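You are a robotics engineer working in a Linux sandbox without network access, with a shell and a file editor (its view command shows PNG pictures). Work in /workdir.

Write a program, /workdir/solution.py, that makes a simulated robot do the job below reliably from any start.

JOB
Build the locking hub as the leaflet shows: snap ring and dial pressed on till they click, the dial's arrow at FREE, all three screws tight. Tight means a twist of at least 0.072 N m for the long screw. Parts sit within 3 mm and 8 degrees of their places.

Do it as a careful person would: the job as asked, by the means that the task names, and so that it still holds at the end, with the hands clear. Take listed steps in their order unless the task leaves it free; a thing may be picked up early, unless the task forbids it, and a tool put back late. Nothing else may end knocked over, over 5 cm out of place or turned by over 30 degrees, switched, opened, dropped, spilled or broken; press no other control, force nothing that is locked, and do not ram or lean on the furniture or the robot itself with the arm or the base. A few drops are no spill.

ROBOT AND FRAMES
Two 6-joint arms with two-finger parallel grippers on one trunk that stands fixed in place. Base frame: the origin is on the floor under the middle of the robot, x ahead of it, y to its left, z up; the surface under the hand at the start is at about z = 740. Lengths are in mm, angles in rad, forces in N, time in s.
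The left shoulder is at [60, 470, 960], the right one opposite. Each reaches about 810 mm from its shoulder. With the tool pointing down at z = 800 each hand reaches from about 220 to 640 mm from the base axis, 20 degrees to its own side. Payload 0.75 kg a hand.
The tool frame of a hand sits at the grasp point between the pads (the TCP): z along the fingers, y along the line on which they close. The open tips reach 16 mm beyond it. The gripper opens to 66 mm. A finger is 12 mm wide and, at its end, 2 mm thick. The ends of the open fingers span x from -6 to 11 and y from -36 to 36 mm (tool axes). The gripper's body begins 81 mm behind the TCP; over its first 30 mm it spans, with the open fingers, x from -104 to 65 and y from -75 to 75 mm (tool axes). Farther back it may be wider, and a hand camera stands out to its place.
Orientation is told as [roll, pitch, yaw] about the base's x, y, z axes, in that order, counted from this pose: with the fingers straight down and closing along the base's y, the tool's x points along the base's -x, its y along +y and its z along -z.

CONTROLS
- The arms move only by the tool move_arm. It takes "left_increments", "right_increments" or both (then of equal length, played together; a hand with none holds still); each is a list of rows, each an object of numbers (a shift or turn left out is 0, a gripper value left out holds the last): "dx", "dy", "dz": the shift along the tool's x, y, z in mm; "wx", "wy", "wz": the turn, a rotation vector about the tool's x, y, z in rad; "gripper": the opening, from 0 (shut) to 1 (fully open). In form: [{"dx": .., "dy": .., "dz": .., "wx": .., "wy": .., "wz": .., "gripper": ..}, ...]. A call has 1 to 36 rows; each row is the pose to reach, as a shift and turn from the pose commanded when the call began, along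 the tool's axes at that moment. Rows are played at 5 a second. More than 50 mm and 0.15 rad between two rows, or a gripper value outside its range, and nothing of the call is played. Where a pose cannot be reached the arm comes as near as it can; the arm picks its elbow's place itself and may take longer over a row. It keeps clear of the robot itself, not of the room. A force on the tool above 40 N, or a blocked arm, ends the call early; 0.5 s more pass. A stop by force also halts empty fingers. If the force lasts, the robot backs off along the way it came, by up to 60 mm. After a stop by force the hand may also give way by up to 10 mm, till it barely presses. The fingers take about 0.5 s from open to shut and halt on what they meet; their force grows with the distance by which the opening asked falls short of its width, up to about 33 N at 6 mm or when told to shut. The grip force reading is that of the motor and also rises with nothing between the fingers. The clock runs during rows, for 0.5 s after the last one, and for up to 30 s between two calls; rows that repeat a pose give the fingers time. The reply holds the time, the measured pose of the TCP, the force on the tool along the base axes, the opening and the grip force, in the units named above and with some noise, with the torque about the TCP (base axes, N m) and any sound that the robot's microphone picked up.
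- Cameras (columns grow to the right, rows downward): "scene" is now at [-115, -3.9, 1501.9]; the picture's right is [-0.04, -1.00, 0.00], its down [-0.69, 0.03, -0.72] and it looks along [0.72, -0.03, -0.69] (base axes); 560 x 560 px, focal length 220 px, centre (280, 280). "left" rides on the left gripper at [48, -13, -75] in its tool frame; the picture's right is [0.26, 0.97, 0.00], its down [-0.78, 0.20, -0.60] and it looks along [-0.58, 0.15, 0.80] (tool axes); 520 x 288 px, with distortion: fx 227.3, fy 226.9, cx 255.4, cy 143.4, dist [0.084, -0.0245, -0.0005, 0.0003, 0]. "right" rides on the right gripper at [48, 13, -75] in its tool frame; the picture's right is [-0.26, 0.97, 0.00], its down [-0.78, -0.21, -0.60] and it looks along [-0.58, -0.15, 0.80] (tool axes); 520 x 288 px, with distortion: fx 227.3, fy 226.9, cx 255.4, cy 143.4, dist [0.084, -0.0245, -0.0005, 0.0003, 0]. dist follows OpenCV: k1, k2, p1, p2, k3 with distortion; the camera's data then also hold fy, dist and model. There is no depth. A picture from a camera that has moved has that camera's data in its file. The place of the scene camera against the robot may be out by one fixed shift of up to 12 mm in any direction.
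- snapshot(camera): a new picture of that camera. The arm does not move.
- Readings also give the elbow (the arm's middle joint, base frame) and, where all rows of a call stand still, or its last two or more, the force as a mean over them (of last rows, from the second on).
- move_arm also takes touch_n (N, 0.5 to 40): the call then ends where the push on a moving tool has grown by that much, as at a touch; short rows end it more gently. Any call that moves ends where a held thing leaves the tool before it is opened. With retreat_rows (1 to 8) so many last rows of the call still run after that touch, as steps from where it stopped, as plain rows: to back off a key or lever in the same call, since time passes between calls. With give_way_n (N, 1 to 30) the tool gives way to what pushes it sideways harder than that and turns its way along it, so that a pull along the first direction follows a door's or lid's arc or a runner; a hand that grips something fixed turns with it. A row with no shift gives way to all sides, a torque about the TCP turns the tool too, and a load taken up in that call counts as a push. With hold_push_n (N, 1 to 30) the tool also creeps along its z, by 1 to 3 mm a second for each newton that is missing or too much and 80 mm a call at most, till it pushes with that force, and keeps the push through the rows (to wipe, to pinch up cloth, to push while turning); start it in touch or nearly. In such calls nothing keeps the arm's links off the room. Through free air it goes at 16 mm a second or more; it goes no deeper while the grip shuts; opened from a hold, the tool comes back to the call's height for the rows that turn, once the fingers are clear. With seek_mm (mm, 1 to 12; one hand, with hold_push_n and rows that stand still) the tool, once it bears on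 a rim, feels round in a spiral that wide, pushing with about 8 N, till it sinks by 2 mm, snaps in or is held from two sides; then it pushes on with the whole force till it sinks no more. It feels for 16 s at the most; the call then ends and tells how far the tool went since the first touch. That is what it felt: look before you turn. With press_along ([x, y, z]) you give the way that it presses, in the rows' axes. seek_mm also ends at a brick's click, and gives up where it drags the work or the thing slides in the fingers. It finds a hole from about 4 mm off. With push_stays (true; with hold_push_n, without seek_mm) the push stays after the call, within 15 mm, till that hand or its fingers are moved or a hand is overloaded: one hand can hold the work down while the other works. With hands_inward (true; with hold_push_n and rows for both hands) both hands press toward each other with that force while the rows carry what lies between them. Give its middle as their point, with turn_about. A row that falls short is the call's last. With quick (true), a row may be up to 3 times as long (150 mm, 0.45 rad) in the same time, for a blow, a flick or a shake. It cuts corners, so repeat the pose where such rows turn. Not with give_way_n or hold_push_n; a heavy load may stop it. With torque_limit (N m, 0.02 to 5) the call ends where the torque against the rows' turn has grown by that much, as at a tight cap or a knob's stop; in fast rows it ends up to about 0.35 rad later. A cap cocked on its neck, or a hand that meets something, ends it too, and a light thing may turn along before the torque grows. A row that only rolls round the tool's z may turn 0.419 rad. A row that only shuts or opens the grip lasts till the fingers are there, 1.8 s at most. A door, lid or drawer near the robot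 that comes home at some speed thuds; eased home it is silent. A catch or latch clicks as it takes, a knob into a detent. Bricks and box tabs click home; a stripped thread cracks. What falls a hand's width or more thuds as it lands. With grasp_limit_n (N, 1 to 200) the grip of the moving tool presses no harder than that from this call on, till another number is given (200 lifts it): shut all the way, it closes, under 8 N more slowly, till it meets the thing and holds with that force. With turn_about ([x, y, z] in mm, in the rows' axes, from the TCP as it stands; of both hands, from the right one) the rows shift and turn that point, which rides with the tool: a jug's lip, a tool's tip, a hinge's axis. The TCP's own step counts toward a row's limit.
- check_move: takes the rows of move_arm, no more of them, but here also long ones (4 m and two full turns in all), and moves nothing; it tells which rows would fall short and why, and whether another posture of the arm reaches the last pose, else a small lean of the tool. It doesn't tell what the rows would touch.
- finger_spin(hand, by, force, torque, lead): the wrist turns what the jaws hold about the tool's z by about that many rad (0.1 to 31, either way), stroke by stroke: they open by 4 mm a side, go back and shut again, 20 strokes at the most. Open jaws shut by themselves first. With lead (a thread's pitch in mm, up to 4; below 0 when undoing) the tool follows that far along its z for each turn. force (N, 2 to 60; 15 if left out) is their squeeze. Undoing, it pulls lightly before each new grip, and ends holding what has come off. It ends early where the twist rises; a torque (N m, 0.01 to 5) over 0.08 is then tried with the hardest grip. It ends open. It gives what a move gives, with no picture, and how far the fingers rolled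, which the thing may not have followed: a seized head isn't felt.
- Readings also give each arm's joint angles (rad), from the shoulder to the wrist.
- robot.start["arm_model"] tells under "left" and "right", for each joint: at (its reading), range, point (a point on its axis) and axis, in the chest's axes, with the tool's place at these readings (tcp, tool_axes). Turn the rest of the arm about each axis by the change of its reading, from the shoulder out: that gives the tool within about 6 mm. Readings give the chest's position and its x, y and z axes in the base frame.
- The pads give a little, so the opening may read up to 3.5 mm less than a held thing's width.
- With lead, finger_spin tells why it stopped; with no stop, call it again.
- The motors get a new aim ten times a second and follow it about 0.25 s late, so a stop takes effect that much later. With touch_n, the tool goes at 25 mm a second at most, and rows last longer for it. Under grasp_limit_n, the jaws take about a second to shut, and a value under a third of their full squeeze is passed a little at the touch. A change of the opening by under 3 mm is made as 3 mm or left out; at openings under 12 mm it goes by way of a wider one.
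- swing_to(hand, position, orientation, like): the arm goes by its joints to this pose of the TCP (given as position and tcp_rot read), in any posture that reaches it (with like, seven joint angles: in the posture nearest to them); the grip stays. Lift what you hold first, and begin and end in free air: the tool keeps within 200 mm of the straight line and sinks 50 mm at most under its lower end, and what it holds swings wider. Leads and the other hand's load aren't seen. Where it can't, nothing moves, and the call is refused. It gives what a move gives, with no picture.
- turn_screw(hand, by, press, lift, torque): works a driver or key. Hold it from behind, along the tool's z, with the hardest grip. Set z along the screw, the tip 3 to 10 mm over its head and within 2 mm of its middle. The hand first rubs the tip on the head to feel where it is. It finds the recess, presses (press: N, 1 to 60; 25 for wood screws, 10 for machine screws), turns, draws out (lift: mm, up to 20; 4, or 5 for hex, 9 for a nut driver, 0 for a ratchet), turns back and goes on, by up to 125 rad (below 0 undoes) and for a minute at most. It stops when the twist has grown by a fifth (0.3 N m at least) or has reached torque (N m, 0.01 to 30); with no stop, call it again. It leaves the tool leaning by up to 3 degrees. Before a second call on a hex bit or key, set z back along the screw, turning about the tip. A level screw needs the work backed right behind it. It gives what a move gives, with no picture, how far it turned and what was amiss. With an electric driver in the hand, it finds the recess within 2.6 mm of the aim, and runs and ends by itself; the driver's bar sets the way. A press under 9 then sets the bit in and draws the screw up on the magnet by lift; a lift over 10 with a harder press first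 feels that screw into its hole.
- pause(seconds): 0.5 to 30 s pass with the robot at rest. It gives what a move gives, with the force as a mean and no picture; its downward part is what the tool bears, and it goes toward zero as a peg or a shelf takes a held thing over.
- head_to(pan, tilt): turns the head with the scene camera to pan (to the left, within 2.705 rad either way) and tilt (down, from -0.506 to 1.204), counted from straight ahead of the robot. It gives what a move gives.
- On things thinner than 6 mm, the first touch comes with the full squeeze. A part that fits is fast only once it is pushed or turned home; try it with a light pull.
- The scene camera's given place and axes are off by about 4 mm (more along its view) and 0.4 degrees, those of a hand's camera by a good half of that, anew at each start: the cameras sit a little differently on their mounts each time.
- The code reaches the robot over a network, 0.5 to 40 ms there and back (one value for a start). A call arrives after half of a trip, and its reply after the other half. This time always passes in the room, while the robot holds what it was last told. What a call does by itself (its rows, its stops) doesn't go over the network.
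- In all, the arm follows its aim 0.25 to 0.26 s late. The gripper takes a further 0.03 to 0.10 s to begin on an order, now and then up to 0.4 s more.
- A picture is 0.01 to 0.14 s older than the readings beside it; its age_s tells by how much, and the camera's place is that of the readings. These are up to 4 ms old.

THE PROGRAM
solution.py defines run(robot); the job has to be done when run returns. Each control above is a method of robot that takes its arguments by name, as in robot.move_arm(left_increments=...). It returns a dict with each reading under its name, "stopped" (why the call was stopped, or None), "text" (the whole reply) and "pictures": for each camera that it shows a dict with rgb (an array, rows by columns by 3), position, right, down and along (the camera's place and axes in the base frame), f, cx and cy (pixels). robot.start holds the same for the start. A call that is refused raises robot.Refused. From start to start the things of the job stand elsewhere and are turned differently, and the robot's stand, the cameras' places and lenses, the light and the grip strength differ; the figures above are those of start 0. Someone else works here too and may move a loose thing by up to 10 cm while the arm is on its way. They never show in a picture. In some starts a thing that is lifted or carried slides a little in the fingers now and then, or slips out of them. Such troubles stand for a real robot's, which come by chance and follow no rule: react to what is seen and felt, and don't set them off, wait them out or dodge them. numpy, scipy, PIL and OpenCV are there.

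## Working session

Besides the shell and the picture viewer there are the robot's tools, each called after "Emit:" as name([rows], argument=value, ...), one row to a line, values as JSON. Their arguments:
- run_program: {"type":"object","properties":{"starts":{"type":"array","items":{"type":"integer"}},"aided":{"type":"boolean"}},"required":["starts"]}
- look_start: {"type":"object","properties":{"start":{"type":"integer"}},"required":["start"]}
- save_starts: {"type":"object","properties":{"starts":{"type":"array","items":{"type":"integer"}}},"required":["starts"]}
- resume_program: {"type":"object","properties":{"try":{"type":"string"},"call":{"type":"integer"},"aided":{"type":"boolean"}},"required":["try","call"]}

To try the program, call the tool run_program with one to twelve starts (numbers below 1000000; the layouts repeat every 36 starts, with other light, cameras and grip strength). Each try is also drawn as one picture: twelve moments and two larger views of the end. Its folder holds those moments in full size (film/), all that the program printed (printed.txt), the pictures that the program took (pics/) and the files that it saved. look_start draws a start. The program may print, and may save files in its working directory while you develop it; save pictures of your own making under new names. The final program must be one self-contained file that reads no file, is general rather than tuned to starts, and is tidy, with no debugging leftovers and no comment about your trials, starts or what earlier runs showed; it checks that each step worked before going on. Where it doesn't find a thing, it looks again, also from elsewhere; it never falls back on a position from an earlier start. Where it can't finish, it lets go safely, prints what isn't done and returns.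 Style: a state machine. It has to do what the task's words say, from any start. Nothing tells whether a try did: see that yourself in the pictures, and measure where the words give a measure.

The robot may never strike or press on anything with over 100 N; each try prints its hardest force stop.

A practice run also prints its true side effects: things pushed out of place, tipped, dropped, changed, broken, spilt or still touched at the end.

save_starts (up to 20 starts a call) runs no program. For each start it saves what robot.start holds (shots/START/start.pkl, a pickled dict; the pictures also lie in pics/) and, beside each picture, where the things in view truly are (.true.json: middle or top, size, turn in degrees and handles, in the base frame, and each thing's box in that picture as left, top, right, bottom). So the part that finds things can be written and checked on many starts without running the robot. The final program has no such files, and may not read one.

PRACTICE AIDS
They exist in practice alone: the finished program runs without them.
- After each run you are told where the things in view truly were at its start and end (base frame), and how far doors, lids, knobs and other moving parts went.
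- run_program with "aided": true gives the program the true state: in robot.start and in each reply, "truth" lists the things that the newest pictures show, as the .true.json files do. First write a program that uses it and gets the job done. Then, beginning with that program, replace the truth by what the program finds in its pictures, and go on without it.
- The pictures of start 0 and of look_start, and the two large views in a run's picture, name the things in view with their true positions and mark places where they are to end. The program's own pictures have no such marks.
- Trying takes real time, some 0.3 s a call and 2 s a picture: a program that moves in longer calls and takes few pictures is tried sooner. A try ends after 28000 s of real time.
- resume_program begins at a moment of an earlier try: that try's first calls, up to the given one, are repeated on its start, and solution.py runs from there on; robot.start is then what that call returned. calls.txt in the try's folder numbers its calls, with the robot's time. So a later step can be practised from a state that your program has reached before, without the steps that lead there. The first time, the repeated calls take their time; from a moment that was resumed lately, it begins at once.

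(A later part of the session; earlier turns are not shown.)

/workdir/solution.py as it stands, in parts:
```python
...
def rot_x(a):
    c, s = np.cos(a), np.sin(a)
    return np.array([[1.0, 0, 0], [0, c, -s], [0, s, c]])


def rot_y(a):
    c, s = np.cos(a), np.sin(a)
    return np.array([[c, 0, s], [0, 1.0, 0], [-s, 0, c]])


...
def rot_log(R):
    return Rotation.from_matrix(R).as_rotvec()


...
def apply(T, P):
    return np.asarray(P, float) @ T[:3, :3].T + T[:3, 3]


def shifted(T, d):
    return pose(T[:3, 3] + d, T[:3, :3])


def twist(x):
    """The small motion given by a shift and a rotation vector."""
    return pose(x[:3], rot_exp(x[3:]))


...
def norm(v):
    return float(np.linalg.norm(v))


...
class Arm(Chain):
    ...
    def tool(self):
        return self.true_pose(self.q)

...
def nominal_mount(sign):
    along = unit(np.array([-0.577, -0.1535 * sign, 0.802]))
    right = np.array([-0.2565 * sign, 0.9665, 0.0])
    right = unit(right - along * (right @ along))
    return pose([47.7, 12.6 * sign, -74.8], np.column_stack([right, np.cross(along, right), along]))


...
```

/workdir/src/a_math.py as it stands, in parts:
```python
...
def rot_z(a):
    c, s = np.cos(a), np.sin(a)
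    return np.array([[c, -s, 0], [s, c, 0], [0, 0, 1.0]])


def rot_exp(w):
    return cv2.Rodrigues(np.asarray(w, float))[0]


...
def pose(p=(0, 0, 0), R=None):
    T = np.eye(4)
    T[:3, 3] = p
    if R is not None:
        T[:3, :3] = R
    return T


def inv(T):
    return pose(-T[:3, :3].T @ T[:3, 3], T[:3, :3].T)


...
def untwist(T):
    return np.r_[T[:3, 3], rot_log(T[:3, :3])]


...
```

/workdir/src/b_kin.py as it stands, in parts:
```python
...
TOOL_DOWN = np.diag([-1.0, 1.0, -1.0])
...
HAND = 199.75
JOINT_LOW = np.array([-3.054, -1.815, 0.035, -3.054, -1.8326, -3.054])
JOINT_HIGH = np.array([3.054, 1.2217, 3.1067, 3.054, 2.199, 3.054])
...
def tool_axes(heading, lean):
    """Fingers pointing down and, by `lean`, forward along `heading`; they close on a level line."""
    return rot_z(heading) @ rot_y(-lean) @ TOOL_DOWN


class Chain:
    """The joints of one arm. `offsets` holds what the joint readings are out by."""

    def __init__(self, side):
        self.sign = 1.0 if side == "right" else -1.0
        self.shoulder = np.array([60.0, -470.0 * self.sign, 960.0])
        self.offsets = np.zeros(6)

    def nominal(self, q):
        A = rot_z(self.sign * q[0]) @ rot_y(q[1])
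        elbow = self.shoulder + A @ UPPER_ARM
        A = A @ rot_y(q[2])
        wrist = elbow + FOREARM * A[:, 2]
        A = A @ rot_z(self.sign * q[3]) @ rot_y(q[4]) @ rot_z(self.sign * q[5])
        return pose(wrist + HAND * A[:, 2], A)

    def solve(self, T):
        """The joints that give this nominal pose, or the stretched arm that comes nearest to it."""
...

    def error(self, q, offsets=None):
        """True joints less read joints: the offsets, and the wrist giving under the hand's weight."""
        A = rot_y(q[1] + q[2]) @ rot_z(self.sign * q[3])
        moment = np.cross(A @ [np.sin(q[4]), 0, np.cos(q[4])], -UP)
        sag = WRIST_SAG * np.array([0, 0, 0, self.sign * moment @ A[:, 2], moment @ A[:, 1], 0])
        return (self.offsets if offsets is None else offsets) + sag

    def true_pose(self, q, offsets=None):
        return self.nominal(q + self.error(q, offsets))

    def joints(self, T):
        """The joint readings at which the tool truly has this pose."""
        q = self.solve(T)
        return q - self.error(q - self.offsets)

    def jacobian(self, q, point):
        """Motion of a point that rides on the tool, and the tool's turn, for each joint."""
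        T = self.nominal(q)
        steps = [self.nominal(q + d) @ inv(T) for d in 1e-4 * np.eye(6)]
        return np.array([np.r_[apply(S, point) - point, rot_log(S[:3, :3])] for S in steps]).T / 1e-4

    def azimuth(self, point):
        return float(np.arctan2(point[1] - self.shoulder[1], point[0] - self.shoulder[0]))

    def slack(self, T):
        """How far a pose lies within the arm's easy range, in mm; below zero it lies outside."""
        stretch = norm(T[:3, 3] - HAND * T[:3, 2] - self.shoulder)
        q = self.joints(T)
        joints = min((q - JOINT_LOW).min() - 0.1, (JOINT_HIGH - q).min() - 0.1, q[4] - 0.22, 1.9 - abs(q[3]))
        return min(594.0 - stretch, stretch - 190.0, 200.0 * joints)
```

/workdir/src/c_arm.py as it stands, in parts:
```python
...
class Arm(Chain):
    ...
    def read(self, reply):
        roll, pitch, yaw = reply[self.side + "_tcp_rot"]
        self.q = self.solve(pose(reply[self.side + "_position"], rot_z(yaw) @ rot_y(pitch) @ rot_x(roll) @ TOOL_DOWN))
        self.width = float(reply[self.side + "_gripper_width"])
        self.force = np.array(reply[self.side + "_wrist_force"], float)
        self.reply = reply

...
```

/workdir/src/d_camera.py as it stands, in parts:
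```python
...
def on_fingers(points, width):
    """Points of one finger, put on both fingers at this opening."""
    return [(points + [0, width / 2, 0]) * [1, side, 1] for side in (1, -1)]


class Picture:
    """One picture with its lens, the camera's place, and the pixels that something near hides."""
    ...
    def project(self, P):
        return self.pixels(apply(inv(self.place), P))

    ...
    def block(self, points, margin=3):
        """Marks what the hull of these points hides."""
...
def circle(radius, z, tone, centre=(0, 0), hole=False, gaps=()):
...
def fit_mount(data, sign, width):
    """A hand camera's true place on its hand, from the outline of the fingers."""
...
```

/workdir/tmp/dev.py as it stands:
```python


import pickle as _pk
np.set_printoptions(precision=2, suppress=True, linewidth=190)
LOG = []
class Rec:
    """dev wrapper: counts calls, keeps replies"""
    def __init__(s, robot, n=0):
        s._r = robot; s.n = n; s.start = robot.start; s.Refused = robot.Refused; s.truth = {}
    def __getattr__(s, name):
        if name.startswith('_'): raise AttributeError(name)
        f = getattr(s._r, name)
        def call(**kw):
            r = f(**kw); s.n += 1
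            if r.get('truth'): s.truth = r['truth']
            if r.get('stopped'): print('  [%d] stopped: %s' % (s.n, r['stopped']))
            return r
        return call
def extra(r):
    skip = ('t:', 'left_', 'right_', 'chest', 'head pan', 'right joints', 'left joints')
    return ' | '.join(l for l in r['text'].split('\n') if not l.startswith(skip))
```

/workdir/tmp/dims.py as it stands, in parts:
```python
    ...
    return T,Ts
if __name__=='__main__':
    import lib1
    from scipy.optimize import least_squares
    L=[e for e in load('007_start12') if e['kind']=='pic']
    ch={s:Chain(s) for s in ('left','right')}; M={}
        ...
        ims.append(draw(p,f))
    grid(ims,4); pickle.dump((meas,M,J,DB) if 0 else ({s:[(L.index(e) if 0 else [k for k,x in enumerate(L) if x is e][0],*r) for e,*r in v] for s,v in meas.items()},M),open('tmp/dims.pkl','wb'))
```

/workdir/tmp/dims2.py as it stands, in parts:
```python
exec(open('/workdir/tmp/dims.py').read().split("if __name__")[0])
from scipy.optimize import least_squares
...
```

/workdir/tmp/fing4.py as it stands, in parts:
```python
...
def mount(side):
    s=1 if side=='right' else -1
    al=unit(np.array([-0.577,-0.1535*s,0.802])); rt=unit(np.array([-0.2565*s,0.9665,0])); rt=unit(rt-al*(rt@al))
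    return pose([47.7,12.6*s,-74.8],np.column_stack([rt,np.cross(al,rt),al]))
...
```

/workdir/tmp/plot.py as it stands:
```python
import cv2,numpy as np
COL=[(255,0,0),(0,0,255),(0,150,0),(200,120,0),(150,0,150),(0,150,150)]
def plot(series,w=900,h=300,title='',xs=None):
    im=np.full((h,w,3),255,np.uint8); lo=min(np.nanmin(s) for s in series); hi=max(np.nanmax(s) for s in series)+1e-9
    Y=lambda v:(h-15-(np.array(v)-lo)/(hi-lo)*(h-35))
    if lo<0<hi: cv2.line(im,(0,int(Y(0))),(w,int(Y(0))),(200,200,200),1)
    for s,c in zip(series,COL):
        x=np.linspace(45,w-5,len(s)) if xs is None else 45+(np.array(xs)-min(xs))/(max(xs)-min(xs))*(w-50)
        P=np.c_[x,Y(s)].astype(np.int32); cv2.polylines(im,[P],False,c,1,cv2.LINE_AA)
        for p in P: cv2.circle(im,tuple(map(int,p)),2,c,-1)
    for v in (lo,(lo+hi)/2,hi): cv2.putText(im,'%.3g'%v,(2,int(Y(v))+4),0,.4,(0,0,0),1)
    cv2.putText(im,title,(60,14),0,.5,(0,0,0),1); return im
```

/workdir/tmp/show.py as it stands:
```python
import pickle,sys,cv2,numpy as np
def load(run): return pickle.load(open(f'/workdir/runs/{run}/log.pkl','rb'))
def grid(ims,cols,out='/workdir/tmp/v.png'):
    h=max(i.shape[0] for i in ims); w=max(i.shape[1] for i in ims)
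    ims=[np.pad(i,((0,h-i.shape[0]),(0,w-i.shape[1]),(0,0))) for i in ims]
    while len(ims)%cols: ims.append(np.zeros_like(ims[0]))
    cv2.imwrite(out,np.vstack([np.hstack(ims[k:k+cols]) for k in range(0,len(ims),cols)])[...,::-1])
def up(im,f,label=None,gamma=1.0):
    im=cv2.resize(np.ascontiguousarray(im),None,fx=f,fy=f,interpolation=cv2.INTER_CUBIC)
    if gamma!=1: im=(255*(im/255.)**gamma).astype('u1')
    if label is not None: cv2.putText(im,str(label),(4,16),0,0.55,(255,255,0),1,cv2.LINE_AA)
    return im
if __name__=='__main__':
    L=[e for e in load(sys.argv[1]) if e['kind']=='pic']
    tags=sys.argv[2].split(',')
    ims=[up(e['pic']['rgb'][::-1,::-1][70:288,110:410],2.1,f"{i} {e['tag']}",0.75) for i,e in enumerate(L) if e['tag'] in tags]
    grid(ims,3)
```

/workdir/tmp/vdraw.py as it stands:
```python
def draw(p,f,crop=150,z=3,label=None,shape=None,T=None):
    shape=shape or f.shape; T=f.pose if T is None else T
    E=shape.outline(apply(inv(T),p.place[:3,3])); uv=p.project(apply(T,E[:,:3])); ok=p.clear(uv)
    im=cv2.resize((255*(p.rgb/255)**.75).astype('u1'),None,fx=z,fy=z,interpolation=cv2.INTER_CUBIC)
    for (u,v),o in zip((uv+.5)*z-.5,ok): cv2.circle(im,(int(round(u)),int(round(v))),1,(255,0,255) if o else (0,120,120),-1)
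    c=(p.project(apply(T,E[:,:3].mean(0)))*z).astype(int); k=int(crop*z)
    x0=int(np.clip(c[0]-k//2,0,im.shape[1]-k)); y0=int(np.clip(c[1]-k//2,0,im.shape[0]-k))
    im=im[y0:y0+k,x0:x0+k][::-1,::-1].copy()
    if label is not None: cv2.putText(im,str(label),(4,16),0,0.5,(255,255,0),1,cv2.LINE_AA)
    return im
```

```bash
cd /workdir; cat > tmp/dims3.py <<'E'
exec(open('/workdir/tmp/dims.py').read().split("if __name__")[0])
from scipy.optimize import least_squares
L=[e for e in load('007_start12') if e['kind']=='pic']
meas,M=pickle.load(open('tmp/dims.pkl','rb'))
s='right'; c=Chain(s)
ob=[(c.solve(pose(*L[k]['meas'])),n,T,I,G) for k,n,T,I,G,sc in meas[s] if sc>.6 and n!='cam']
names=sorted({o[1] for o in ob})
for label,mask in (('free parts',(0,0,0,1)),('shoulder',(1,0,0,0)),('tilt',(0,1,0,0)),('gain',(0,0,1,0))):
    def res(x,raw=False):
        r=[]
        for q,n,T,I,G in ob:
            d=x[21+4*names.index(n):][:4]
            B=pose(c.shoulder+mask[0]*x[9:12],rot_exp(mask[1]*x[12:15]*.01))@pose(-c.shoulder)
            e=untwist(inv(pose(d[:3])@G@pose(R=rot_z(d[3]*.01)))@B@c.true_pose(q,x[:6]*.01+mask[2]*x[15:21]*.01*(q-[.5,.7,1.3,0,1,0]))@pose(x[6:9])@M[s]@T)
            C=np.linalg.inv(I+np.diag([1e-3]*3+[1e-1]*3))*.3+np.diag(np.square([.3,.3,.5,.004,.004,.004]))
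            r.append(e*[1,1,1,57,57,57] if raw else np.linalg.solve(np.linalg.cholesky(C),e))
        if raw: return np.array(r)
        pr=np.concatenate([[9,9,2,9] if n=='base' or mask[3] else [.4,.4,.3,1] for n in names])
        return np.r_[np.concatenate(r),x[:6]/[2,2,2,4,4,4],x[6:9]/1.5,x[9:12]/10,x[12:21]/3,x[21:]/pr]
    o=least_squares(res,np.zeros(21+4*len(names)),loss='soft_l1'); x=o.x
    print(label,round(o.cost,1),x[:21],'\n  ',dict(zip(names,x[21:].reshape(-1,4))),res(x,True).std(0))
for k in (0,5,10,20,25): print([(t['name'],t['centre']) for t in L[k]['truth'] if t['name'][:3] in('hub','clu')])
E
python3 tmp/dims3.py
```

```text
free parts 76.8 [-2.86  0.44 -1.88  4.6   6.37 -1.91 -0.1   0.02  0.85  0.   -0.    0.   -0.    0.   -0.   -0.    0.    0.    0.   -0.    0.  ] 
   {'base': array([-4.9 , -0.39, -0.39, -1.36]), 'body': array([-4.4 , -2.86,  0.66, -1.  ]), 'clutch': array([-3.59,  2.43, -0.57, -1.37]), 'cover': array([-4.41, -3.17,  0.79, -2.14]), 'dial': array([-2.84,  0.15,  0.47, -1.28])} [0.97 0.78 0.81 0.9  0.48 0.53]
shoulder 82.4 [-1.61 -0.08 -0.23  4.59  5.36 -1.87 -0.11 -0.01  2.2   9.07 -2.52  2.43 -0.    0.   -0.   -0.    0.    0.    0.    0.    0.  ] 
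   {'base': array([-2.21,  0.52, -1.1 , -0.19]), 'body': array([ 0.06, -1.07,  0.2 ,  0.17]), 'clutch': array([-0.03,  0.17, -0.32, -0.05]), 'cover': array([ 0.  ,  0.14,  0.06, -0.94]), 'dial': array([-0.03,  0.09,  0.01, -0.09])} [1.01 0.75 0.75 0.92 0.47 0.54]
tilt 115.2 [-0.84  1.42 -3.15  4.16  6.61 -2.52 -0.18  0.02 -0.   -0.    0.    0.    0.28  0.09 -2.15 -0.   -0.    0.   -0.   -0.   -0.  ] 
   {'base': array([-2.61,  0.02, -0.66, -0.78]), 'body': array([-1.09, -3.08,  0.1 , -0.21]), 'clutch': array([-0.07,  4.36, -0.16, -0.44]), 'cover': array([-2.73, -3.62, -0.02, -1.53]), 'dial': array([ 0.  ,  1.01,  0.1 , -0.5 ])} [0.99 0.79 0.84 0.86 0.49 0.54]
gain 101.8 [-2.87  1.48 -3.71  4.38  7.08 -2.6  -0.21 -0.03  0.58  0.   -0.    0.   -0.   -0.    0.   -2.2   0.76  0.85  0.2   0.14 -0.16] 
   {'base': array([ 0.13, -1.49, -0.73, -1.29]), 'body': array([-2.13,  0.06,  0.25,  0.63]), 'clutch': array([-0.23,  2.12, -0.45, -0.87]), 'cover': array([-1.93, -2.63,  0.05, -1.37]), 'dial': array([ 0.81,  0.12, -0.01, -0.75])} [0.99 0.87 0.78 0.95 0.5  0.53]
[('hub body', [446.0, -413.0, 757.0]), ('clutch ring', [315.0, -227.0, 747.0]), ('hub cover', [583.0, -175.0, 750.0]), ('hub dial', [426.0, -176.0, 752.0])]
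[('hub body', [446.0, -413.0, 757.0]), ('clutch ring', [315.0, -227.0, 747.0]), ('hub cover', [583.0, -175.0, 750.0]), ('hub dial', [426.0, -176.0, 752.0])]
[('hub body', [446.0, -413.0, 757.0]), ('clutch ring', [315.0, -227.0, 747.0]), ('hub cover', [583.0, -175.0, 750.0]), ('hub dial', [426.0, -176.0, 752.0])]
[('hub body', [447.0, -414.0, 757.0]), ('clutch ring', [324.0, -279.0, 747.0]), ('hub cover', [583.0, -175.0, 750.0]), ('hub dial', [426.0, -176.0, 752.0])]
[('hub body', [447.0, -414.0, 757.0]), ('clutch ring', [325.0, -287.0, 747.0]), ('hub cover', [583.0, -175.0, 750.0]), ('hub dial', [426.0, -176.0, 752.0])]
```

```bash
cd /workdir; cat > tmp/dims3.py <<'E'
exec(open('/workdir/tmp/dims.py').read().split("if __name__")[0])
from scipy.optimize import least_squares
L=[e for e in load('007_start12') if e['kind']=='pic']
meas,M=pickle.load(open('tmp/dims.pkl','rb'))
s='right'; c=Chain(s)
ob=[(c.solve(pose(*L[k]['meas'])),n,T,I,G) for k,n,T,I,G,sc in meas[s] if sc>.6 and n!='cam']
names=sorted({o[1] for o in ob})
for label,mask in (('none',(0,0,0,0)),('toolrot',(0,1,0,0)),('toolrot+sh',(1,1,0,0))):
    def res(x,raw=False):
        r=[]
        for q,n,T,I,G in ob:
            d=x[21+4*names.index(n):][:4]
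            B=pose(mask[0]*x[9:12])
            W=B@c.true_pose(q,x[:6]*.01)@pose(x[6:9]*(1+4*mask[1]),rot_exp(mask[1]*x[12:15]*.01))@M[s]@T
            e=untwist(inv(pose(d[:3])@G@pose(R=rot_z(d[3]*.01)))@W)
            C=np.linalg.inv(I+np.diag([1e-3]*3+[1e-1]*3))*.3+np.diag(np.square([.3,.3,.5,.004,.004,.004]))
            A=rot_z(-q[0])@G[:3,:3]
            r.append(np.r_[A@e[:3],A@e[3:]*57,np.sqrt(np.diag(C))[3]*57] if raw else np.linalg.solve(np.linalg.cholesky(C),e))
        if raw: return np.array(r)
        pr=np.concatenate([[9,9,2,9] if n=='base' or mask[3] else [.4,.4,.3,1] for n in names])
        return np.r_[np.concatenate(r),x[:6]/[2,2,2,4,4,4],x[6:9]/1.5,x[9:12]/10,x[12:21]/3,x[21:]/pr]
    o=least_squares(res,np.zeros(21+4*len(names)),loss='soft_l1'); x=o.x
    print(label,round(o.cost,1),x[:15],'\n  ',x[21:],res(x,True).std(0))
    if label!='toolrot':
        for o_,r in zip(ob,res(x,True)): print('   ',o_[1][:5].ljust(5),o_[0][[0,1,2,4,5]],r)
E
python3 tmp/dims3.py | sed 's/  */ /g'
```

```text
none 116.5 [-2.98 1.37 -3.18 4.4 6.6 -2.46 -0.18 0.02 -0.02 0. -0. 0. 0. 0. 0. ] 
 [-2.8 0.15 -1.09 -0.88 -0.71 -3.1 0.39 -0.39 -0.13 4.29 -0.24 -0.6 -2.68 -3.49 -0.01 -1.6 0. 1.09 0.01 -0.65] [0.72 1.06 0.84 0.49 0.94 0.54 2.23]
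 body [ 0.15 0.58 1.64 1.37 -0.01] [-0.47 -0.47 -0.53 -0.16 -0.58 0.04 0.41]
 body [ 0.15 0.44 1.9 0.82 -0.02] [-0.23 -0.44 0.08 -0.24 -1.4 -0.69 0.31]
 body [ 0.15 0.38 2.07 0.41 -0.02] [ 0.06 0.25 0.17 0.76 -0.06 0.16 0.33]
 body [ 0.16 0.41 1.93 0.8 -1.2 ] [0.06 0.21 0.49 0.36 0.11 0.3 0.32]
 body [0.14 0.41 1.92 0.81 1.17] [ 0.26 0.01 0.71 0.34 -0.11 -0.03 0.32]
 clutc [ 0.76 0.52 1.82 1.23 -0. ] [ 2.46 4.95 -1.66 1.19 0.82 0.03 0.91]
 clutc [0.76 0.4 2.06 0.7 0. ] [ 0.05 -0.14 -0.19 0.29 -0.1 -2.01 4.09]
 clutc [ 0.77 0.35 2.22 0.27 -0.01] [-0.81 -0.34 0.87 0.6 1.95 -0.6 1.42]
 clutc [ 0.77 0.37 2.09 0.67 -1.18] [-0.48 0.22 0.75 1.53 2.71 0.54 10.76]
 clutc [0.75 0.37 2.08 0.68 1.18] [-0.95 0.87 2.14 0.04 2.67 -1.46 2.33]
 cover [0.51 1.17 0.49 1.58 0. ] [-1.52 -0.21 -2.3 0.1 0.29 -0.12 0.33]
 cover [0.51 1.18 0.53 1.4 0. ] [-0.25 -0.46 0.2 -0.29 -0.21 -0.08 0.29]
 cover [ 0.51 1.01 0.89 0.95 -0.01] [-0.28 0.03 -0.08 -0.32 -0.27 0.16 0.32]
 cover [ 0.5 1.16 0.53 1.42 -1.23] [ 0.34 -0.39 0.11 -0.25 -0.05 0.06 0.3 ]
 cover [0.54 1.17 0.53 1.41 1.23] [ 0.74 0.57 0.37 -0.14 0.12 -0.26 0.37]
 dial [0.68 0.83 1.18 1.57 0. ] [-0.39 0.17 -0.51 -0.05 0.14 -0.12 0.79]
 dial [ 0.68 0.67 1.52 0.97 -0. ] [ 0.26 0.14 0.12 -0.36 -0.36 -0.07 0.42]
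 dial [ 0.68 0.62 1.56 0.95 -1.18] [-0.02 0.01 0.74 -0.32 -0.15 -0.04 0.48]
 dial [0.67 0.63 1.55 0.95 1.18] [ 0.41 -0.28 -0.33 -0.13 -0.11 -0.04 0.56]
 base [0.81 1.03 0.65 1.7 0.01] [-0.09 0.09 -0.05 -0.1 0.06 -0.12 0.25]
 base [0.81 0.95 0.89 1.33 0. ] [ 0.19 -0.06 0.08 -0.22 -0.09 -0.07 0.24]
 base [ 0.81 0.9 0.94 1.3 -1.19] [ 0.12 0.11 -0.09 0.01 0.11 0.12 0.25]
 base [0.8 0.9 0.93 1.31 1.19] [-0.25 -0.16 -0.02 -0.32 -0.09 0.07 0.24]
toolrot 116.3 [-2.96 1.34 -3.13 4.39 6.51 -1.59 -0.05 0. -0. 0. 0. -0. -0.02 0.1 -0.86] 
 [-2.78 0.25 -1.11 -0.87 -0.7 -3.07 0.38 -0.39 -0.13 4.33 -0.24 -0.59 -2.61 -3.39 0. -1.6 0.01 1.15 0. -0.65] [0.71 1.06 0.85 0.49 0.94 0.55 2.23]
toolrot+sh 81.4 [-1.61 -0.07 -0.21 4.6 5.39 -1.2 -0.01 -0. 0.49 9.22 -2.42 2.77 0.03 -0.1 -0.66] 
 [-2.18 0.51 -1.11 -0.2 0.04 -0.97 0.22 0.16 -0.02 0.16 -0.3 -0.06 0.02 0.17 0.04 -0.95 -0.04 0.08 0.02 -0.1 ] [0.7 1.04 0.74 0.49 0.94 0.54 2.23]
 body [ 0.15 0.58 1.64 1.37 -0.01] [-0.63 -0.61 -0.03 -0.26 -0.43 0.11 0.41]
 body [ 0.15 0.44 1.9 0.82 -0.02] [-0.23 -0.41 -0.03 -0.23 -1.26 -0.68 0.31]
 body [ 0.15 0.38 2.07 0.41 -0.02] [0.36 0.29 0.04 0.86 0.07 0.17 0.33]
 body [ 0.16 0.41 1.93 0.8 -1.2 ] [0.06 0.13 0.19 0.45 0.27 0.31 0.32]
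 body [0.14 0.41 1.92 0.81 1.17] [ 0.27 0.16 0.46 0.32 0.09 -0.01 0.32]
 clutc [ 0.76 0.52 1.82 1.23 -0. ] [ 2.09 4.88 -0.98 1.08 0.96 0.11 0.91]
 clutc [0.76 0.4 2.06 0.7 0. ] [-0.04 -0.15 -0.12 0.3 0.04 -1.98 4.09]
 clutc [ 0.77 0.35 2.22 0.27 -0.01] [-0.53 -0.39 1.03 0.7 2.07 -0.58 1.42]
 clutc [ 0.77 0.37 2.09 0.67 -1.18] [-0.56 0.05 0.63 1.61 2.86 0.56 10.76]
 clutc [0.75 0.37 2.08 0.68 1.18] [-1. 1. 2.14 0.02 2.85 -1.43 2.33]
 cover [0.51 1.17 0.49 1.58 0. ] [-1.32 -0.16 -2.17 0.14 0.43 -0.09 0.33]
 cover [0.51 1.18 0.53 1.4 0. ] [ 0.13 -0.26 0.29 -0.2 -0.07 -0.07 0.29]
 cover [ 0.51 1.01 0.89 0.95 -0.01] [-0.77 0.36 -0.06 -0.15 -0.13 0.17 0.32]
 cover [ 0.5 1.16 0.53 1.42 -1.23] [ 0.75 0.06 0.19 -0.1 0.15 0.01 0.3 ]
 cover [0.54 1.17 0.53 1.41 1.23] [ 1.16 0.63 0.4 -0.08 0.28 -0.18 0.37]
 dial [0.68 0.83 1.18 1.57 0. ] [-0.19 -0. -0. -0.12 0.28 -0.03 0.79]
 dial [ 0.68 0.67 1.52 0.97 -0. ] [ 0.12 0.13 0.09 -0.32 -0.22 -0.04 0.42]
 dial [ 0.68 0.62 1.56 0.95 -1.18] [-0.19 -0.08 0.54 -0.21 0.01 -0.02 0.48]
 dial [0.67 0.63 1.55 0.95 1.18] [ 0.26 -0.15 -0.52 -0.12 0.07 -0.01 0.56]
 base [0.81 1.03 0.65 1.7 0.01] [ 0.32 -0.05 0.16 -0.1 0.2 -0.09 0.25]
 base [0.81 0.95 0.89 1.33 0. ] [ 0.12 -0.04 0.1 -0.15 0.04 -0.08 0.24]
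 base [ 0.81 0.9 0.94 1.3 -1.19] [-0.07 0.1 -0.21 0.15 0.27 0.11 0.25]
 base [0.8 0.9 0.93 1.31 1.19] [-0.4 -0.02 -0.13 -0.29 0.1 0.07 0.24]
```

```bash
cd /workdir; python3 - <<'E'
import re
s=open('src/b_kin.py').read()
s=s.replace('''"""The joints of one arm. `offsets` holds what the joint readings are out by."""''','''"""The joints of one arm. `offsets` holds what the six readings and the shoulder's place are out by."""''')
s=s.replace("self.offsets = np.zeros(6)","self.offsets = np.zeros(9)")
s=s.replace('''    def error(self, q, offsets=None):''','''    def error(self, q):''').replace("return (self.offsets if offsets is None else offsets) + sag","return self.offsets[:6] + sag")
s=s.replace('''    def true_pose(self, q, offsets=None):
        return self.nominal(q + self.error(q, offsets))''','''    def true_pose(self, q):
        return shifted(self.nominal(q + self.error(q)), self.offsets[6:])''')
s=s.replace('''        q = self.solve(T)
        return q - self.error(q - self.offsets)''','''        q = self.solve(shifted(T, -self.offsets[6:]))
        return q - self.error(q - self.offsets[:6])''')
i=s.index("    def jacobian"); j=s.index("    def azimuth"); s=s[:i]+s[j:]
i=s.index("    def slack")
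s=s[:i]+'''    def slack(self, T):
        """How far a pose lies within the arm's easy range, in mm; below zero it lies outside."""
        stretch = norm(T[:3, 3] - HAND * T[:3, 2] - self.shoulder - self.offsets[6:])
        if stretch > 600.0:
            return 594.0 - stretch
        q = self.joints(T)
        joints = min((q - JOINT_LOW).min() - 0.12, (JOINT_HIGH - q).min() - 0.12, q[4] - 0.25, 2.6 - abs(q[3]),
                     q[2] - 0.5)
        return min(594.0 - stretch, stretch - 190.0, 200.0 * joints)
'''
open('src/b_kin.py','w').write(s)
E
cat > src/c_arm.py <<'E'


# ---------------------------------------------------------------- arms

OPENING = 66.0
ROW_KEYS = ("dx", "dy", "dz", "wx", "wy", "wz")
FRICTION = np.array([0.0022, 0.0115, 0.005, 0.002, 0.003, 0.003])


class Trouble(Exception):
    """A step did not work out."""


class Arm(Chain):
    """Drives one arm to true poses.

    Each joint trails its motor's aim by a band of friction, so the aim leads in the way that the joint is
    to go. What is left of the miss after a free move goes into `command`, the pose believed commanded.
    """

    def __init__(self, robot, side):
        super().__init__(side)
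        self.robot, self.side = robot, side
        self.mount = nominal_mount(self.sign)
        self.way = np.zeros(6)
        self.held = None
        self.read(robot.start)
        self.goal = self.q.copy()
        self.command = self.nominal(self.q)

    def read(self, reply):
        roll, pitch, yaw = reply[self.side + "_tcp_rot"]
        self.q = self.solve(pose(reply[self.side + "_position"], rot_z(yaw) @ rot_y(pitch) @ rot_x(roll) @ TOOL_DOWN))
        self.tool = self.true_pose(self.q)
        self.width = float(reply[self.side + "_gripper_width"])
        self.force = np.array(reply[self.side + "_wrist_force"], float)
        self.reply = reply

    def play(self, aims, opening=None, **options):
        """Plays poses as rows; tells why they were stopped, if they were."""
        poses = [self.command]
        for T in aims:
            step = untwist(inv(poses[-1]) @ T)
            n = int(np.ceil(max(norm(step[:3]) / 47.0, norm(step[3:]) / 0.14, 1e-6)))
            poses += [poses[-1] @ twist(step * k / n) for k in range(1, n)] + [T]
        for first in range(1, len(poses), 36):
            chunk = poses[first:first + 36]
            rows = [dict(zip(ROW_KEYS, map(float, untwist(inv(self.command) @ T)))) for T in chunk]
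            if opening is not None:
                rows[0]["gripper"] = float(np.clip(opening / OPENING, 0, 1))
            self.read(self.robot.move_arm(**{self.side + "_increments": rows}, **options))
            self.command = chunk[-1]
            if self.reply["stopped"]:
                self.goal, self.command = self.q.copy(), self.nominal(self.q)
                return self.reply["stopped"]
        return None

    def follow(self, path, opening=None, free=True, **options):
        """Runs through a list of joint readings. `free` tells that the tool touches nothing at the end."""
        aims, last = [], self.q if free else self.goal
        for q in path:
            turning = abs(q - last) > 0.0012
            self.way, last = np.where(turning, np.sign(q - last), self.way), np.where(turning, q, last)
            aims.append(self.nominal(q + FRICTION * self.way))
        self.goal = path[-1]
        stopped = self.play(aims, opening, **options)
        if free and not stopped:
            here, wanted = self.nominal(self.q), self.nominal(self.goal)
            shift, turn = here[:3, 3] - wanted[:3, 3], rot_log(here[:3, :3] @ wanted[:3, :3].T)
            shift *= 0.5 + 0.5 * abs(shift) / (abs(shift) + 3.0)
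            turn *= 0.4 + 0.5 * norm(turn) / (norm(turn) + 0.02)
            self.command = pose(self.command[:3, 3] + shift, rot_exp(turn) @ self.command[:3, :3])
        return stopped

    def trace(self, poses, opening=None, **options):
        return self.follow([self.joints(T) for T in poses], opening, **options)

    def line(self, T, speed=20.0, opening=None, rest=0, **options):
        """Moves the tool straight to a pose, by `speed` mm a row at most."""
        start = self.tool if options.get("free", True) else self.true_pose(self.goal)
        shift, turn = T[:3, 3] - start[:3, 3], rot_log(start[:3, :3].T @ T[:3, :3])
        n = int(np.ceil(max(norm(shift), 300.0 * norm(turn), 1e-6) / speed))
        poses = [pose(start[:3, 3] + shift * k / n, start[:3, :3] @ rot_exp(turn * k / n)) for k in range(1, n + 1)]
        return self.trace(poses + poses[-1:] * rest, opening, **options)

    def sweep(self, T, opening=None, speed=40.0):
        """Moves by the joints to a pose, easing in and out."""
        start, end = self.q, self.joints(T)
        n = int(np.ceil((abs(end - start) * [650, 650, 450, 300, 350, 300]).max() / speed)) + 2
        ease = np.cumsum(np.minimum(np.minimum(np.arange(1, n + 1), np.arange(n, 0, -1)), 3.0))
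        return self.follow([start + (end - start) * s / ease[-1] for s in ease], opening)

    def grip(self, opening, rows=3, **options):
        return self.play([self.command] * rows, opening, **options)

    def look(self):
        """A picture from the hand's camera, with the fingers masked."""
        picture = Picture(self.robot.snapshot(camera=self.side)["pictures"][self.side], self.tool @ self.mount)
        for hull in FINGER_HULLS:
            for points in on_fingers(hull, self.width):
                picture.block(apply(self.tool, points))
        return picture
E
cat >> tmp/dev.py <<'E'
_out = open('dbg.txt', 'w')
def say(*a):
    print(*a, file=_out); _out.flush()
PICS = []
_look = Arm.look
def look(self):
    raw = self.robot.snapshot; box = {}
    class R:
        def snapshot(s, **k):
            r = raw(**k); box['r'] = r; return r
    keep = self.robot; self.robot = R()
    try: p = _look(self)
    finally: self.robot = keep
    p.index = len(PICS)
    PICS.append(dict(side=self.side, pic=box['r']['pictures'][self.side], place=p.place.copy(), tool=self.tool.copy(), q=self.q.copy(), width=self.width,
                     truth=box['r'].get('truth'), call=keep.n, mount=self.mount.copy()))
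    with open('pics.pkl', 'ab') as f: _pk.dump(PICS[-1], f)
    return p
Arm.look = look
MOVES = []
_follow = Arm.follow
def follow(self, path, opening=None, free=True, **o):
    q0 = self.q.copy(); r = _follow(self, path, opening, free, **o)
    with open('moves.pkl', 'ab') as f:
        _pk.dump(dict(side=self.side, q0=q0, goal=path[-1], q=self.q.copy(), way=self.way.copy(), n=len(path), free=free, stop=r, force=self.force, call=self.robot.n,
                      err=self.tool[:3, 3] - self.true_pose(path[-1])[:3, 3], cmd=self.command.copy()), f)
    return r
Arm.follow = follow
E
cat > tmp/x2.py <<'E'
def run(robot):
    robot=Rec(robot)
    a=Arm(robot,'right'); b=Arm(robot,'left')
    for arm in (a,b): arm.mount,sc=fit_mount(robot.start['pictures'][arm.side],arm.sign,arm.width)
    b.sweep(pose([380,400,1000],TOOL_DOWN)); a.sweep(pose([380,-300,1000],TOOL_DOWN))
    V=pose([400,170,1040],tool_axes(-1.35,0.9)); say(b.slack(V)); b.sweep(V)
    for h in (0,1.57,2.9,-1.57):
        T=pose([400,-130,950],tool_axes(h,0)); say(a.slack(T)); a.sweep(T); b.look(); PICS[-1]['other']=a.tool.copy()
    _pk.dump(PICS,open('p.pkl','wb'))
    b.sweep(pose([330,400,1000],TOOL_DOWN))
    rng=np.random.default_rng(1)
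    for arm in (a,b):
        for k in range(7):
            while True:
                p=np.array([rng.uniform(400,560),rng.uniform(-80,120),890]); T=pose(p,tool_axes(arm.azimuth(p)+rng.uniform(-.7,.7),rng.uniform(.1,.6)))
                if 0<arm.slack(T)<60 and arm.slack(shifted(T,[0,0,50]))>0: break
            arm.sweep(shifted(T,[0,0,50])); E=[]
            for z in (20,8,3,3,3,3,3,3):
                arm.line(shifted(T,[0,0,z]),speed=10); E.append(rot_z(-arm.azimuth(p))@(arm.tool[:3,3]-p-[0,0,z]))
            say(arm.side,arm.q[[1,2,4]],'\n',np.array(E).T.round(1))
            arm.line(shifted(T,[0,0,50]))
        arm.sweep(pose([330,-400*arm.sign,1000],TOOL_DOWN))
E
cat > b.sh <<'E'
#!/bin/bash
# dev build: ./b.sh tmp/xN.py
cd /workdir; cat src/*.py tmp/dev.py "$@" > solution.py; python3 -m py_compile solution.py && echo built
E
chmod +x b.sh; ./b.sh tmp/x2.py
```

```text
built
```

Emit:
run_program(starts=[9], aided=true)

```text
start 9: the program ran to its end; ended at 181 s after 154 calls; force stops 0; side effects: none; picture: runs/012_start9/film.png
truly, at the start (base frame, mm): dowel pin middle [529.0, 403.0, 753.0], turned 177.0 degrees; dowel pin middle [682.0, 215.0, 753.0], turned 69.0 degrees; bronze thrust washer middle [436.0, 285.0, 766.0], turned -92.0 degrees; drive gear middle [412.0, 28.0, 750.0], turned -52.0 degrees; return spring middle [472.0, 133.0, 753.0], turned 32.0 degrees; hub body middle [451.0, -184.0, 757.0], turned -75.0 degrees; clutch ring middle [405.0, -306.0, 747.0], turned 58.0 degrees; nylon cam middle [590.0, -383.0, 753.0], turned 74.0 degrees; hub cover middle [661.0, -126.0, 750.0], turned 86.0 degrees; snap ring middle [429.0, 216.0, 767.0], turned -92.0 degrees; long screw middle [597.0, 320.0,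 784.0], turned -85.0 degrees; long screw middle [601.0, 280.0, 784.0], turned -85.0 degrees; long screw middle [604.0, 240.0, 784.0], turned -85.0 degrees; hub dial middle [519.0, -293.0, 752.0], turned -135.0 degrees; gear board middle [470.0, 274.0, 753.0], turned -92.0 degrees; long screw holder middle [601.0, 280.0, 766.0], turned -85.0 degrees
truly, at the end (base frame, mm): bronze thrust washer middle [436.0, 285.0, 766.0], turned -92.0 degrees; drive gear middle [412.0, 28.0, 750.0], turned -52.0 degrees; return spring middle [472.0, 133.0, 753.0], turned 32.0 degrees; hub body middle [451.0, -184.0, 757.0], turned -75.0 degrees; clutch ring middle [405.0, -306.0, 747.0], turned 58.0 degrees; nylon cam middle [590.0, -383.0, 753.0], turned 74.0 degrees; hub cover middle [661.0, -126.0, 750.0], turned 86.0 degrees; snap ring middle [429.0, 216.0, 767.0], turned -92.0 degrees; hub dial middle [519.0, -293.0, 752.0], turned -135.0 degrees; gear board middle [470.0, 274.0, 753.0], turned -92.0 degrees; stubby screwdriver middle [639.0, -283.0, 794.0], turned -83.0 degrees; long screw holder middle [601.0, 280.0, 766.0], turned -85.0 degrees; screwdriver holder middle [637.0, -279.0, 760.0], turned -77.0 degrees
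```

```bash
cd /workdir; cat > tmp/env.py <<'E'
import sys,glob; sys.path.insert(0,'/workdir/tmp')
from show import *
for f in sorted(glob.glob('/workdir/src/*.py')): exec(compile(open(f).read(),f,'exec'))
np.set_printoptions(precision=2,suppress=True,linewidth=190)
exec(open('/workdir/tmp/vdraw.py').read())
def stream(path):
    out=[]
    with open(path,'rb') as f:
        while True:
            try: out.append(pickle.load(f))
            except EOFError: return out
def last_run(k=-1): return sorted(glob.glob('/workdir/runs/*'))[k]
def mk(e,block=True):
    p=Picture(e['pic'],e['place'])
    if block:
        for H in FINGER_HULLS:
            for V in on_fingers(H,e['width']): p.block(apply(e['tool'],V))
    return p
E
python3 - <<'E'
exec(open('/workdir/tmp/env.py').read())
r=last_run(); M=stream(r+'/moves.pkl'); 
t=open(r+'/dbg.txt').read().split('\n'); print('\n'.join(t[5:21]))
S=[m for m in M if m['n']<=4 and m['free']]
E=np.array([rot_z(-Chain(m['side']).sign*m['goal'][0])@m['err'] for m in S])
print(len(E))
P=pickle.load(open(r+'/p.pkl','rb')); ims=[]
for e in P:
    p=mk(e); im=up(e['pic']['rgb'],3,gamma=.55)
    def dots(V,c):
        for u,v in (p.project(apply(e['other'],V))+.5)*3: cv2.circle(im,(int(u),int(v)),3,c,-1)
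    dots(np.array([[x,y,z] for x in (-104,65) for y in (-75,75) for z in (-81,-111)]),(255,0,0)); dots(np.array([[48,13,-75.]]),(0,255,0)); dots(np.vstack(on_fingers(FINGER,66)),(255,255,0))
    ims.append(im[::-1,::-1][100:800,350:1250])
grid(ims,2)
E
```

```text
right [0.84 0.84 1.2 ] 
 [[-0.4  0.6 -0.2 -1.1 -0.8 -0.8 -0.8  0.2]
 [ 0.5 -0.3 -0.   0.7 -0.4 -0.4  0.2  1.1]
 [-3.3  3.5 -3.6 -3.4 -1.6 -0.4  0.9  1.2]]
right [0.79 0.93 1.21] 
 [[ 1.6 -0.  -0.2  0.3 -0.5 -1.3  0.7  0.4]
 [-0.2 -0.3 -1.1  0.4 -0.1 -0.2 -0.  -0.2]
 [ 4.2  1.3  0.7 -1.6 -3.4  0.7  1.8 -1.6]]
right [0.72 1.15 0.69] 
 [[ 0.4  0.5  0.2 -1.5 -0.9  1.1 -0.9 -1.2]
 [ 0.8  0.9  0.9  0.2 -0.2 -0.7 -0.5 -0.1]
 [ 6.2  1.6  0.3 -2.9 -1.1  0.8 -1.9 -1.7]]
right [0.91 0.76 0.99] 
 [[ 0.5 -0.5  0.2  0.   0.2 -0.4 -0.2  0.7]
 [-1.5 -0.3 -0.4  1.   0.1 -0.3 -0.5  0.6]
 [-3.  -3.4  2.3  2.7  1.6  0.5  0.8 -0.6]]
126
```

View /workdir/tmp/v.png

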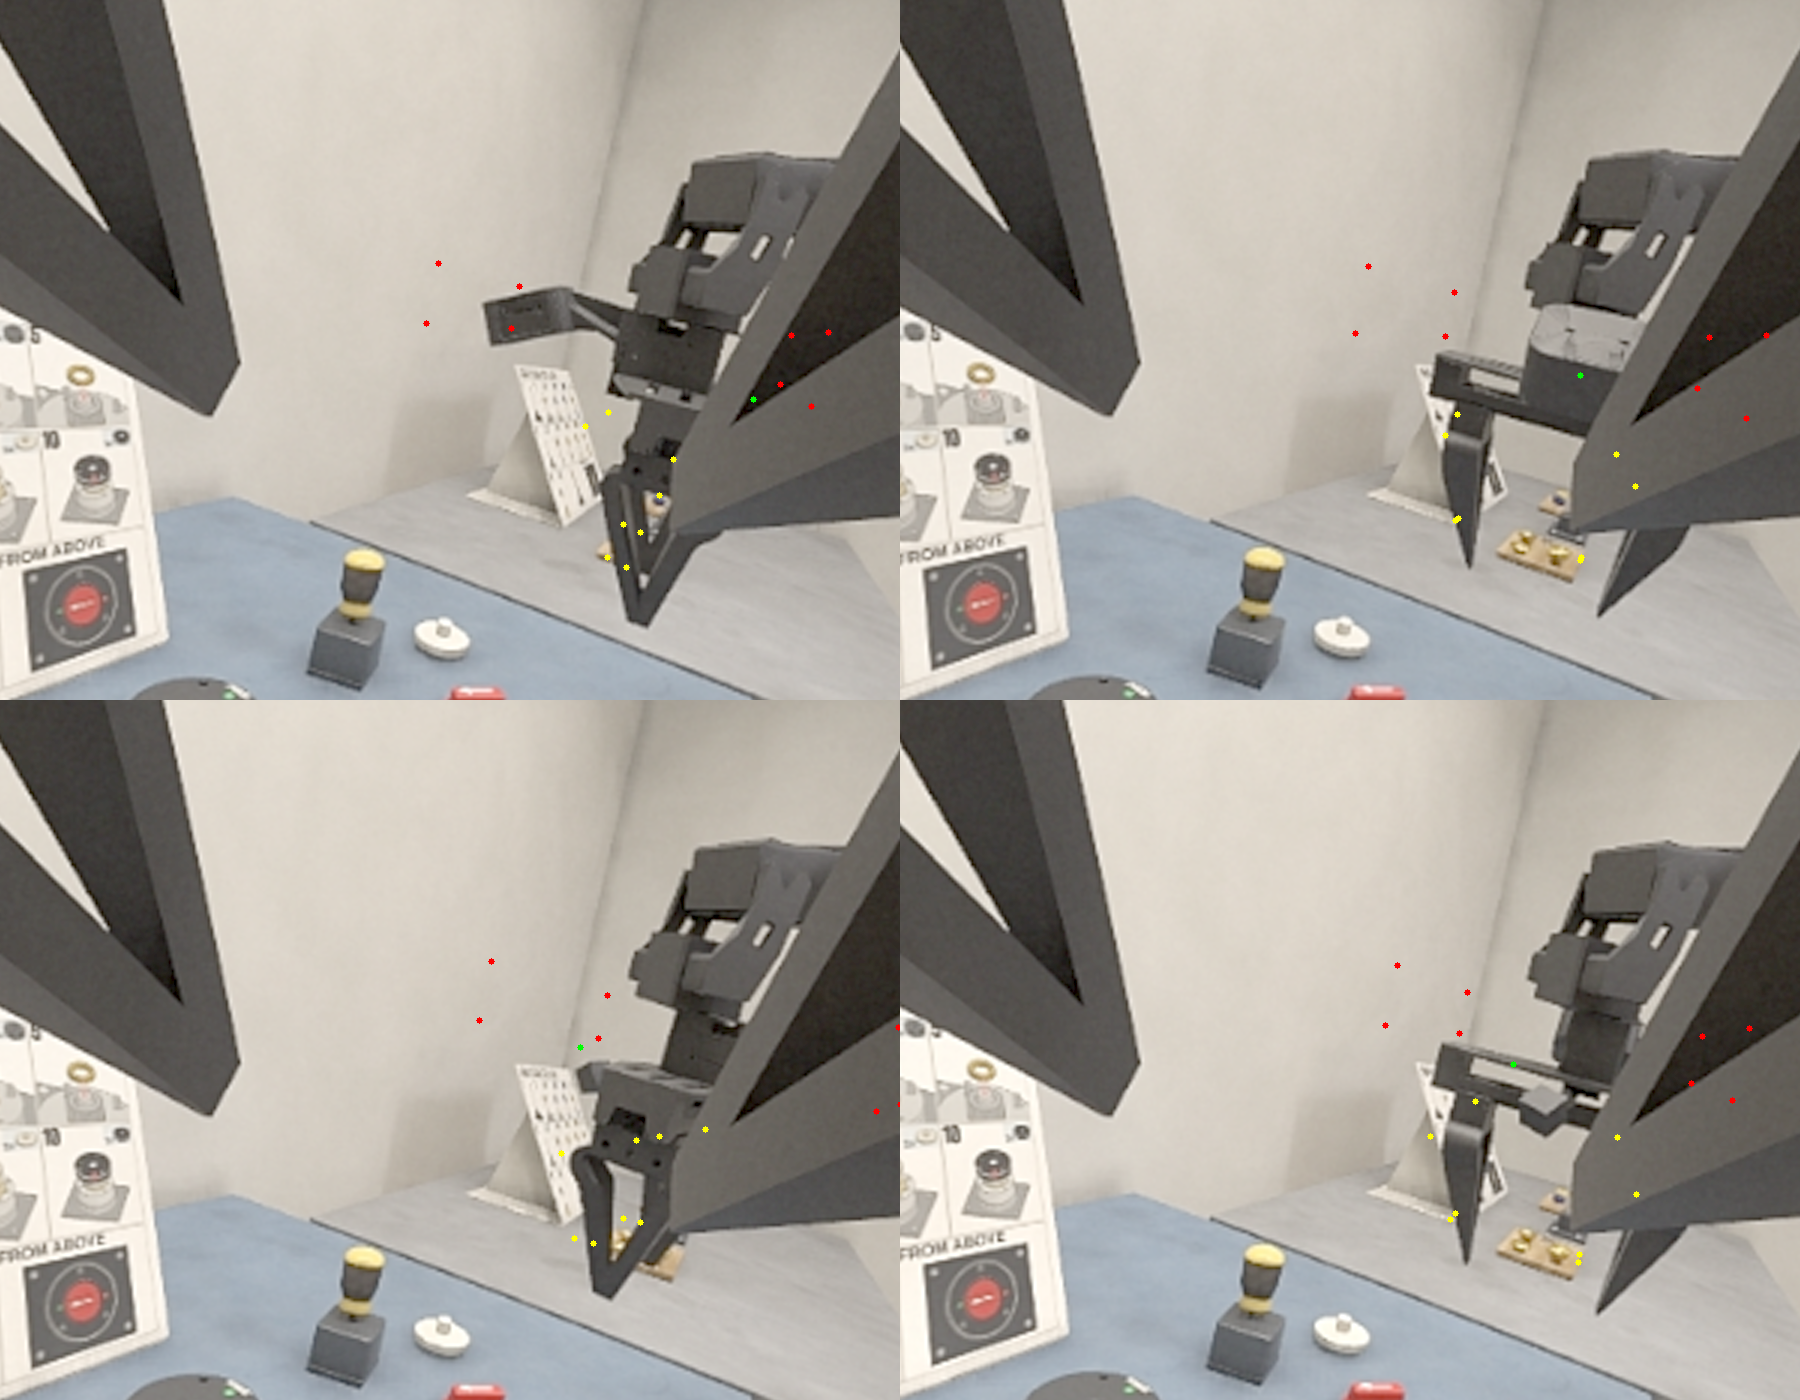

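```bash
cd /workdir; cat > tmp/fr.py <<'E'
exec(open('/workdir/tmp/env.py').read())
from plot import plot
r=sys.argv[1]; M=stream(r+'/moves.pkl'); ims=[]
for side in ('right','left'):
    c=Chain(side); S=[m for m in M if m['side']==side]; bel=act=c.nominal(S[0]['q0']); R=[]
    for m in S:
        act=act@inv(bel)@c.nominal(m['goal']+FRICTION*m['way']); bel=m['cmd']
        R.append(np.r_[m['q']-c.solve(act),m['way'],m['q']-m['q0'],m['q']])
    R=np.array(R)[3:]; 
    for j in range(6):
        for s in (1,-1):
            for nm,k in (('big',(R[:,12+j]*s>.012)),('small',(R[:,12+j]*s>.002)&(R[:,12+j]*s<=.012))):
                print(side,j,s,nm,k.sum(),(R[k,j]*1000).mean().round(1),(R[k,j]*1000).std().round(1),end=' | ')
        print()
    for j in (1,2): ims.append(plot([R[:,j]*1000,R[:,6+j]*-5,np.clip(R[:,12+j]*-1000,-30,30)],title=f'{side} {j}'))
grid(ims,2)
E
python3 tmp/fr.py runs/012_start9
```

```text
right 0 1 big 5 -1.3 1.6 | right 0 1 small 11 -2.0 1.3 | right 0 -1 big 3 -3.7 4.4 | right 0 -1 small 9 1.5 1.6 | 
right 1 1 big 9 -3.1 4.9 | right 1 1 small 14 0.8 12.4 | right 1 -1 big 10 23.4 7.2 | right 1 -1 small 11 18.5 9.3 | 
right 2 1 big 22 -10.7 8.4 | right 2 1 small 13 -9.1 10.4 | right 2 -1 big 11 3.8 8.3 | right 2 -1 small 13 -0.7 7.9 | 
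right 3 1 big 7 0.7 5.4 | right 3 1 small 19 -1.2 3.4 | right 3 -1 big 4 1.0 2.8 | right 3 -1 small 21 0.9 4.0 | 
right 4 1 big 14 1.7 5.9 | right 4 1 small 12 7.8 2.3 | right 4 -1 big 25 10.4 7.2 | right 4 -1 small 17 8.9 6.8 | 
right 5 1 big 9 -3.2 3.4 | right 5 1 small 18 -0.9 4.3 | right 5 -1 big 10 2.8 5.4 | right 5 -1 small 20 2.6 3.4 | 
left 0 1 big 4 -1.8 1.7 | left 0 1 small 6 -3.0 1.9 | left 0 -1 big 4 2.4 1.2 | left 0 -1 small 6 2.8 0.9 | 
left 1 1 big 10 3.5 2.8 | left 1 1 small 13 1.8 4.0 | left 1 -1 big 8 28.1 9.1 | left 1 -1 small 9 20.8 14.1 | 
left 2 1 big 21 -13.8 7.3 | left 2 1 small 13 -12.4 5.6 | left 2 -1 big 11 -1.1 10.3 | left 2 -1 small 12 -4.6 5.2 | 
left 3 1 big 6 -7.8 2.5 | left 3 1 small 21 -9.4 3.8 | left 3 -1 big 7 -3.2 2.9 | left 3 -1 small 17 -4.7 5.1 | 
left 4 1 big 12 2.0 6.6 | left 4 1 small 14 6.3 3.4 | left 4 -1 big 23 11.1 4.8 | left 4 -1 small 12 8.7 5.1 | 
left 5 1 big 11 -3.6 4.0 | left 5 1 small 14 -0.8 3.9 | left 5 -1 big 9 3.3 3.1 | left 5 -1 small 16 5.9 5.3 | 
```

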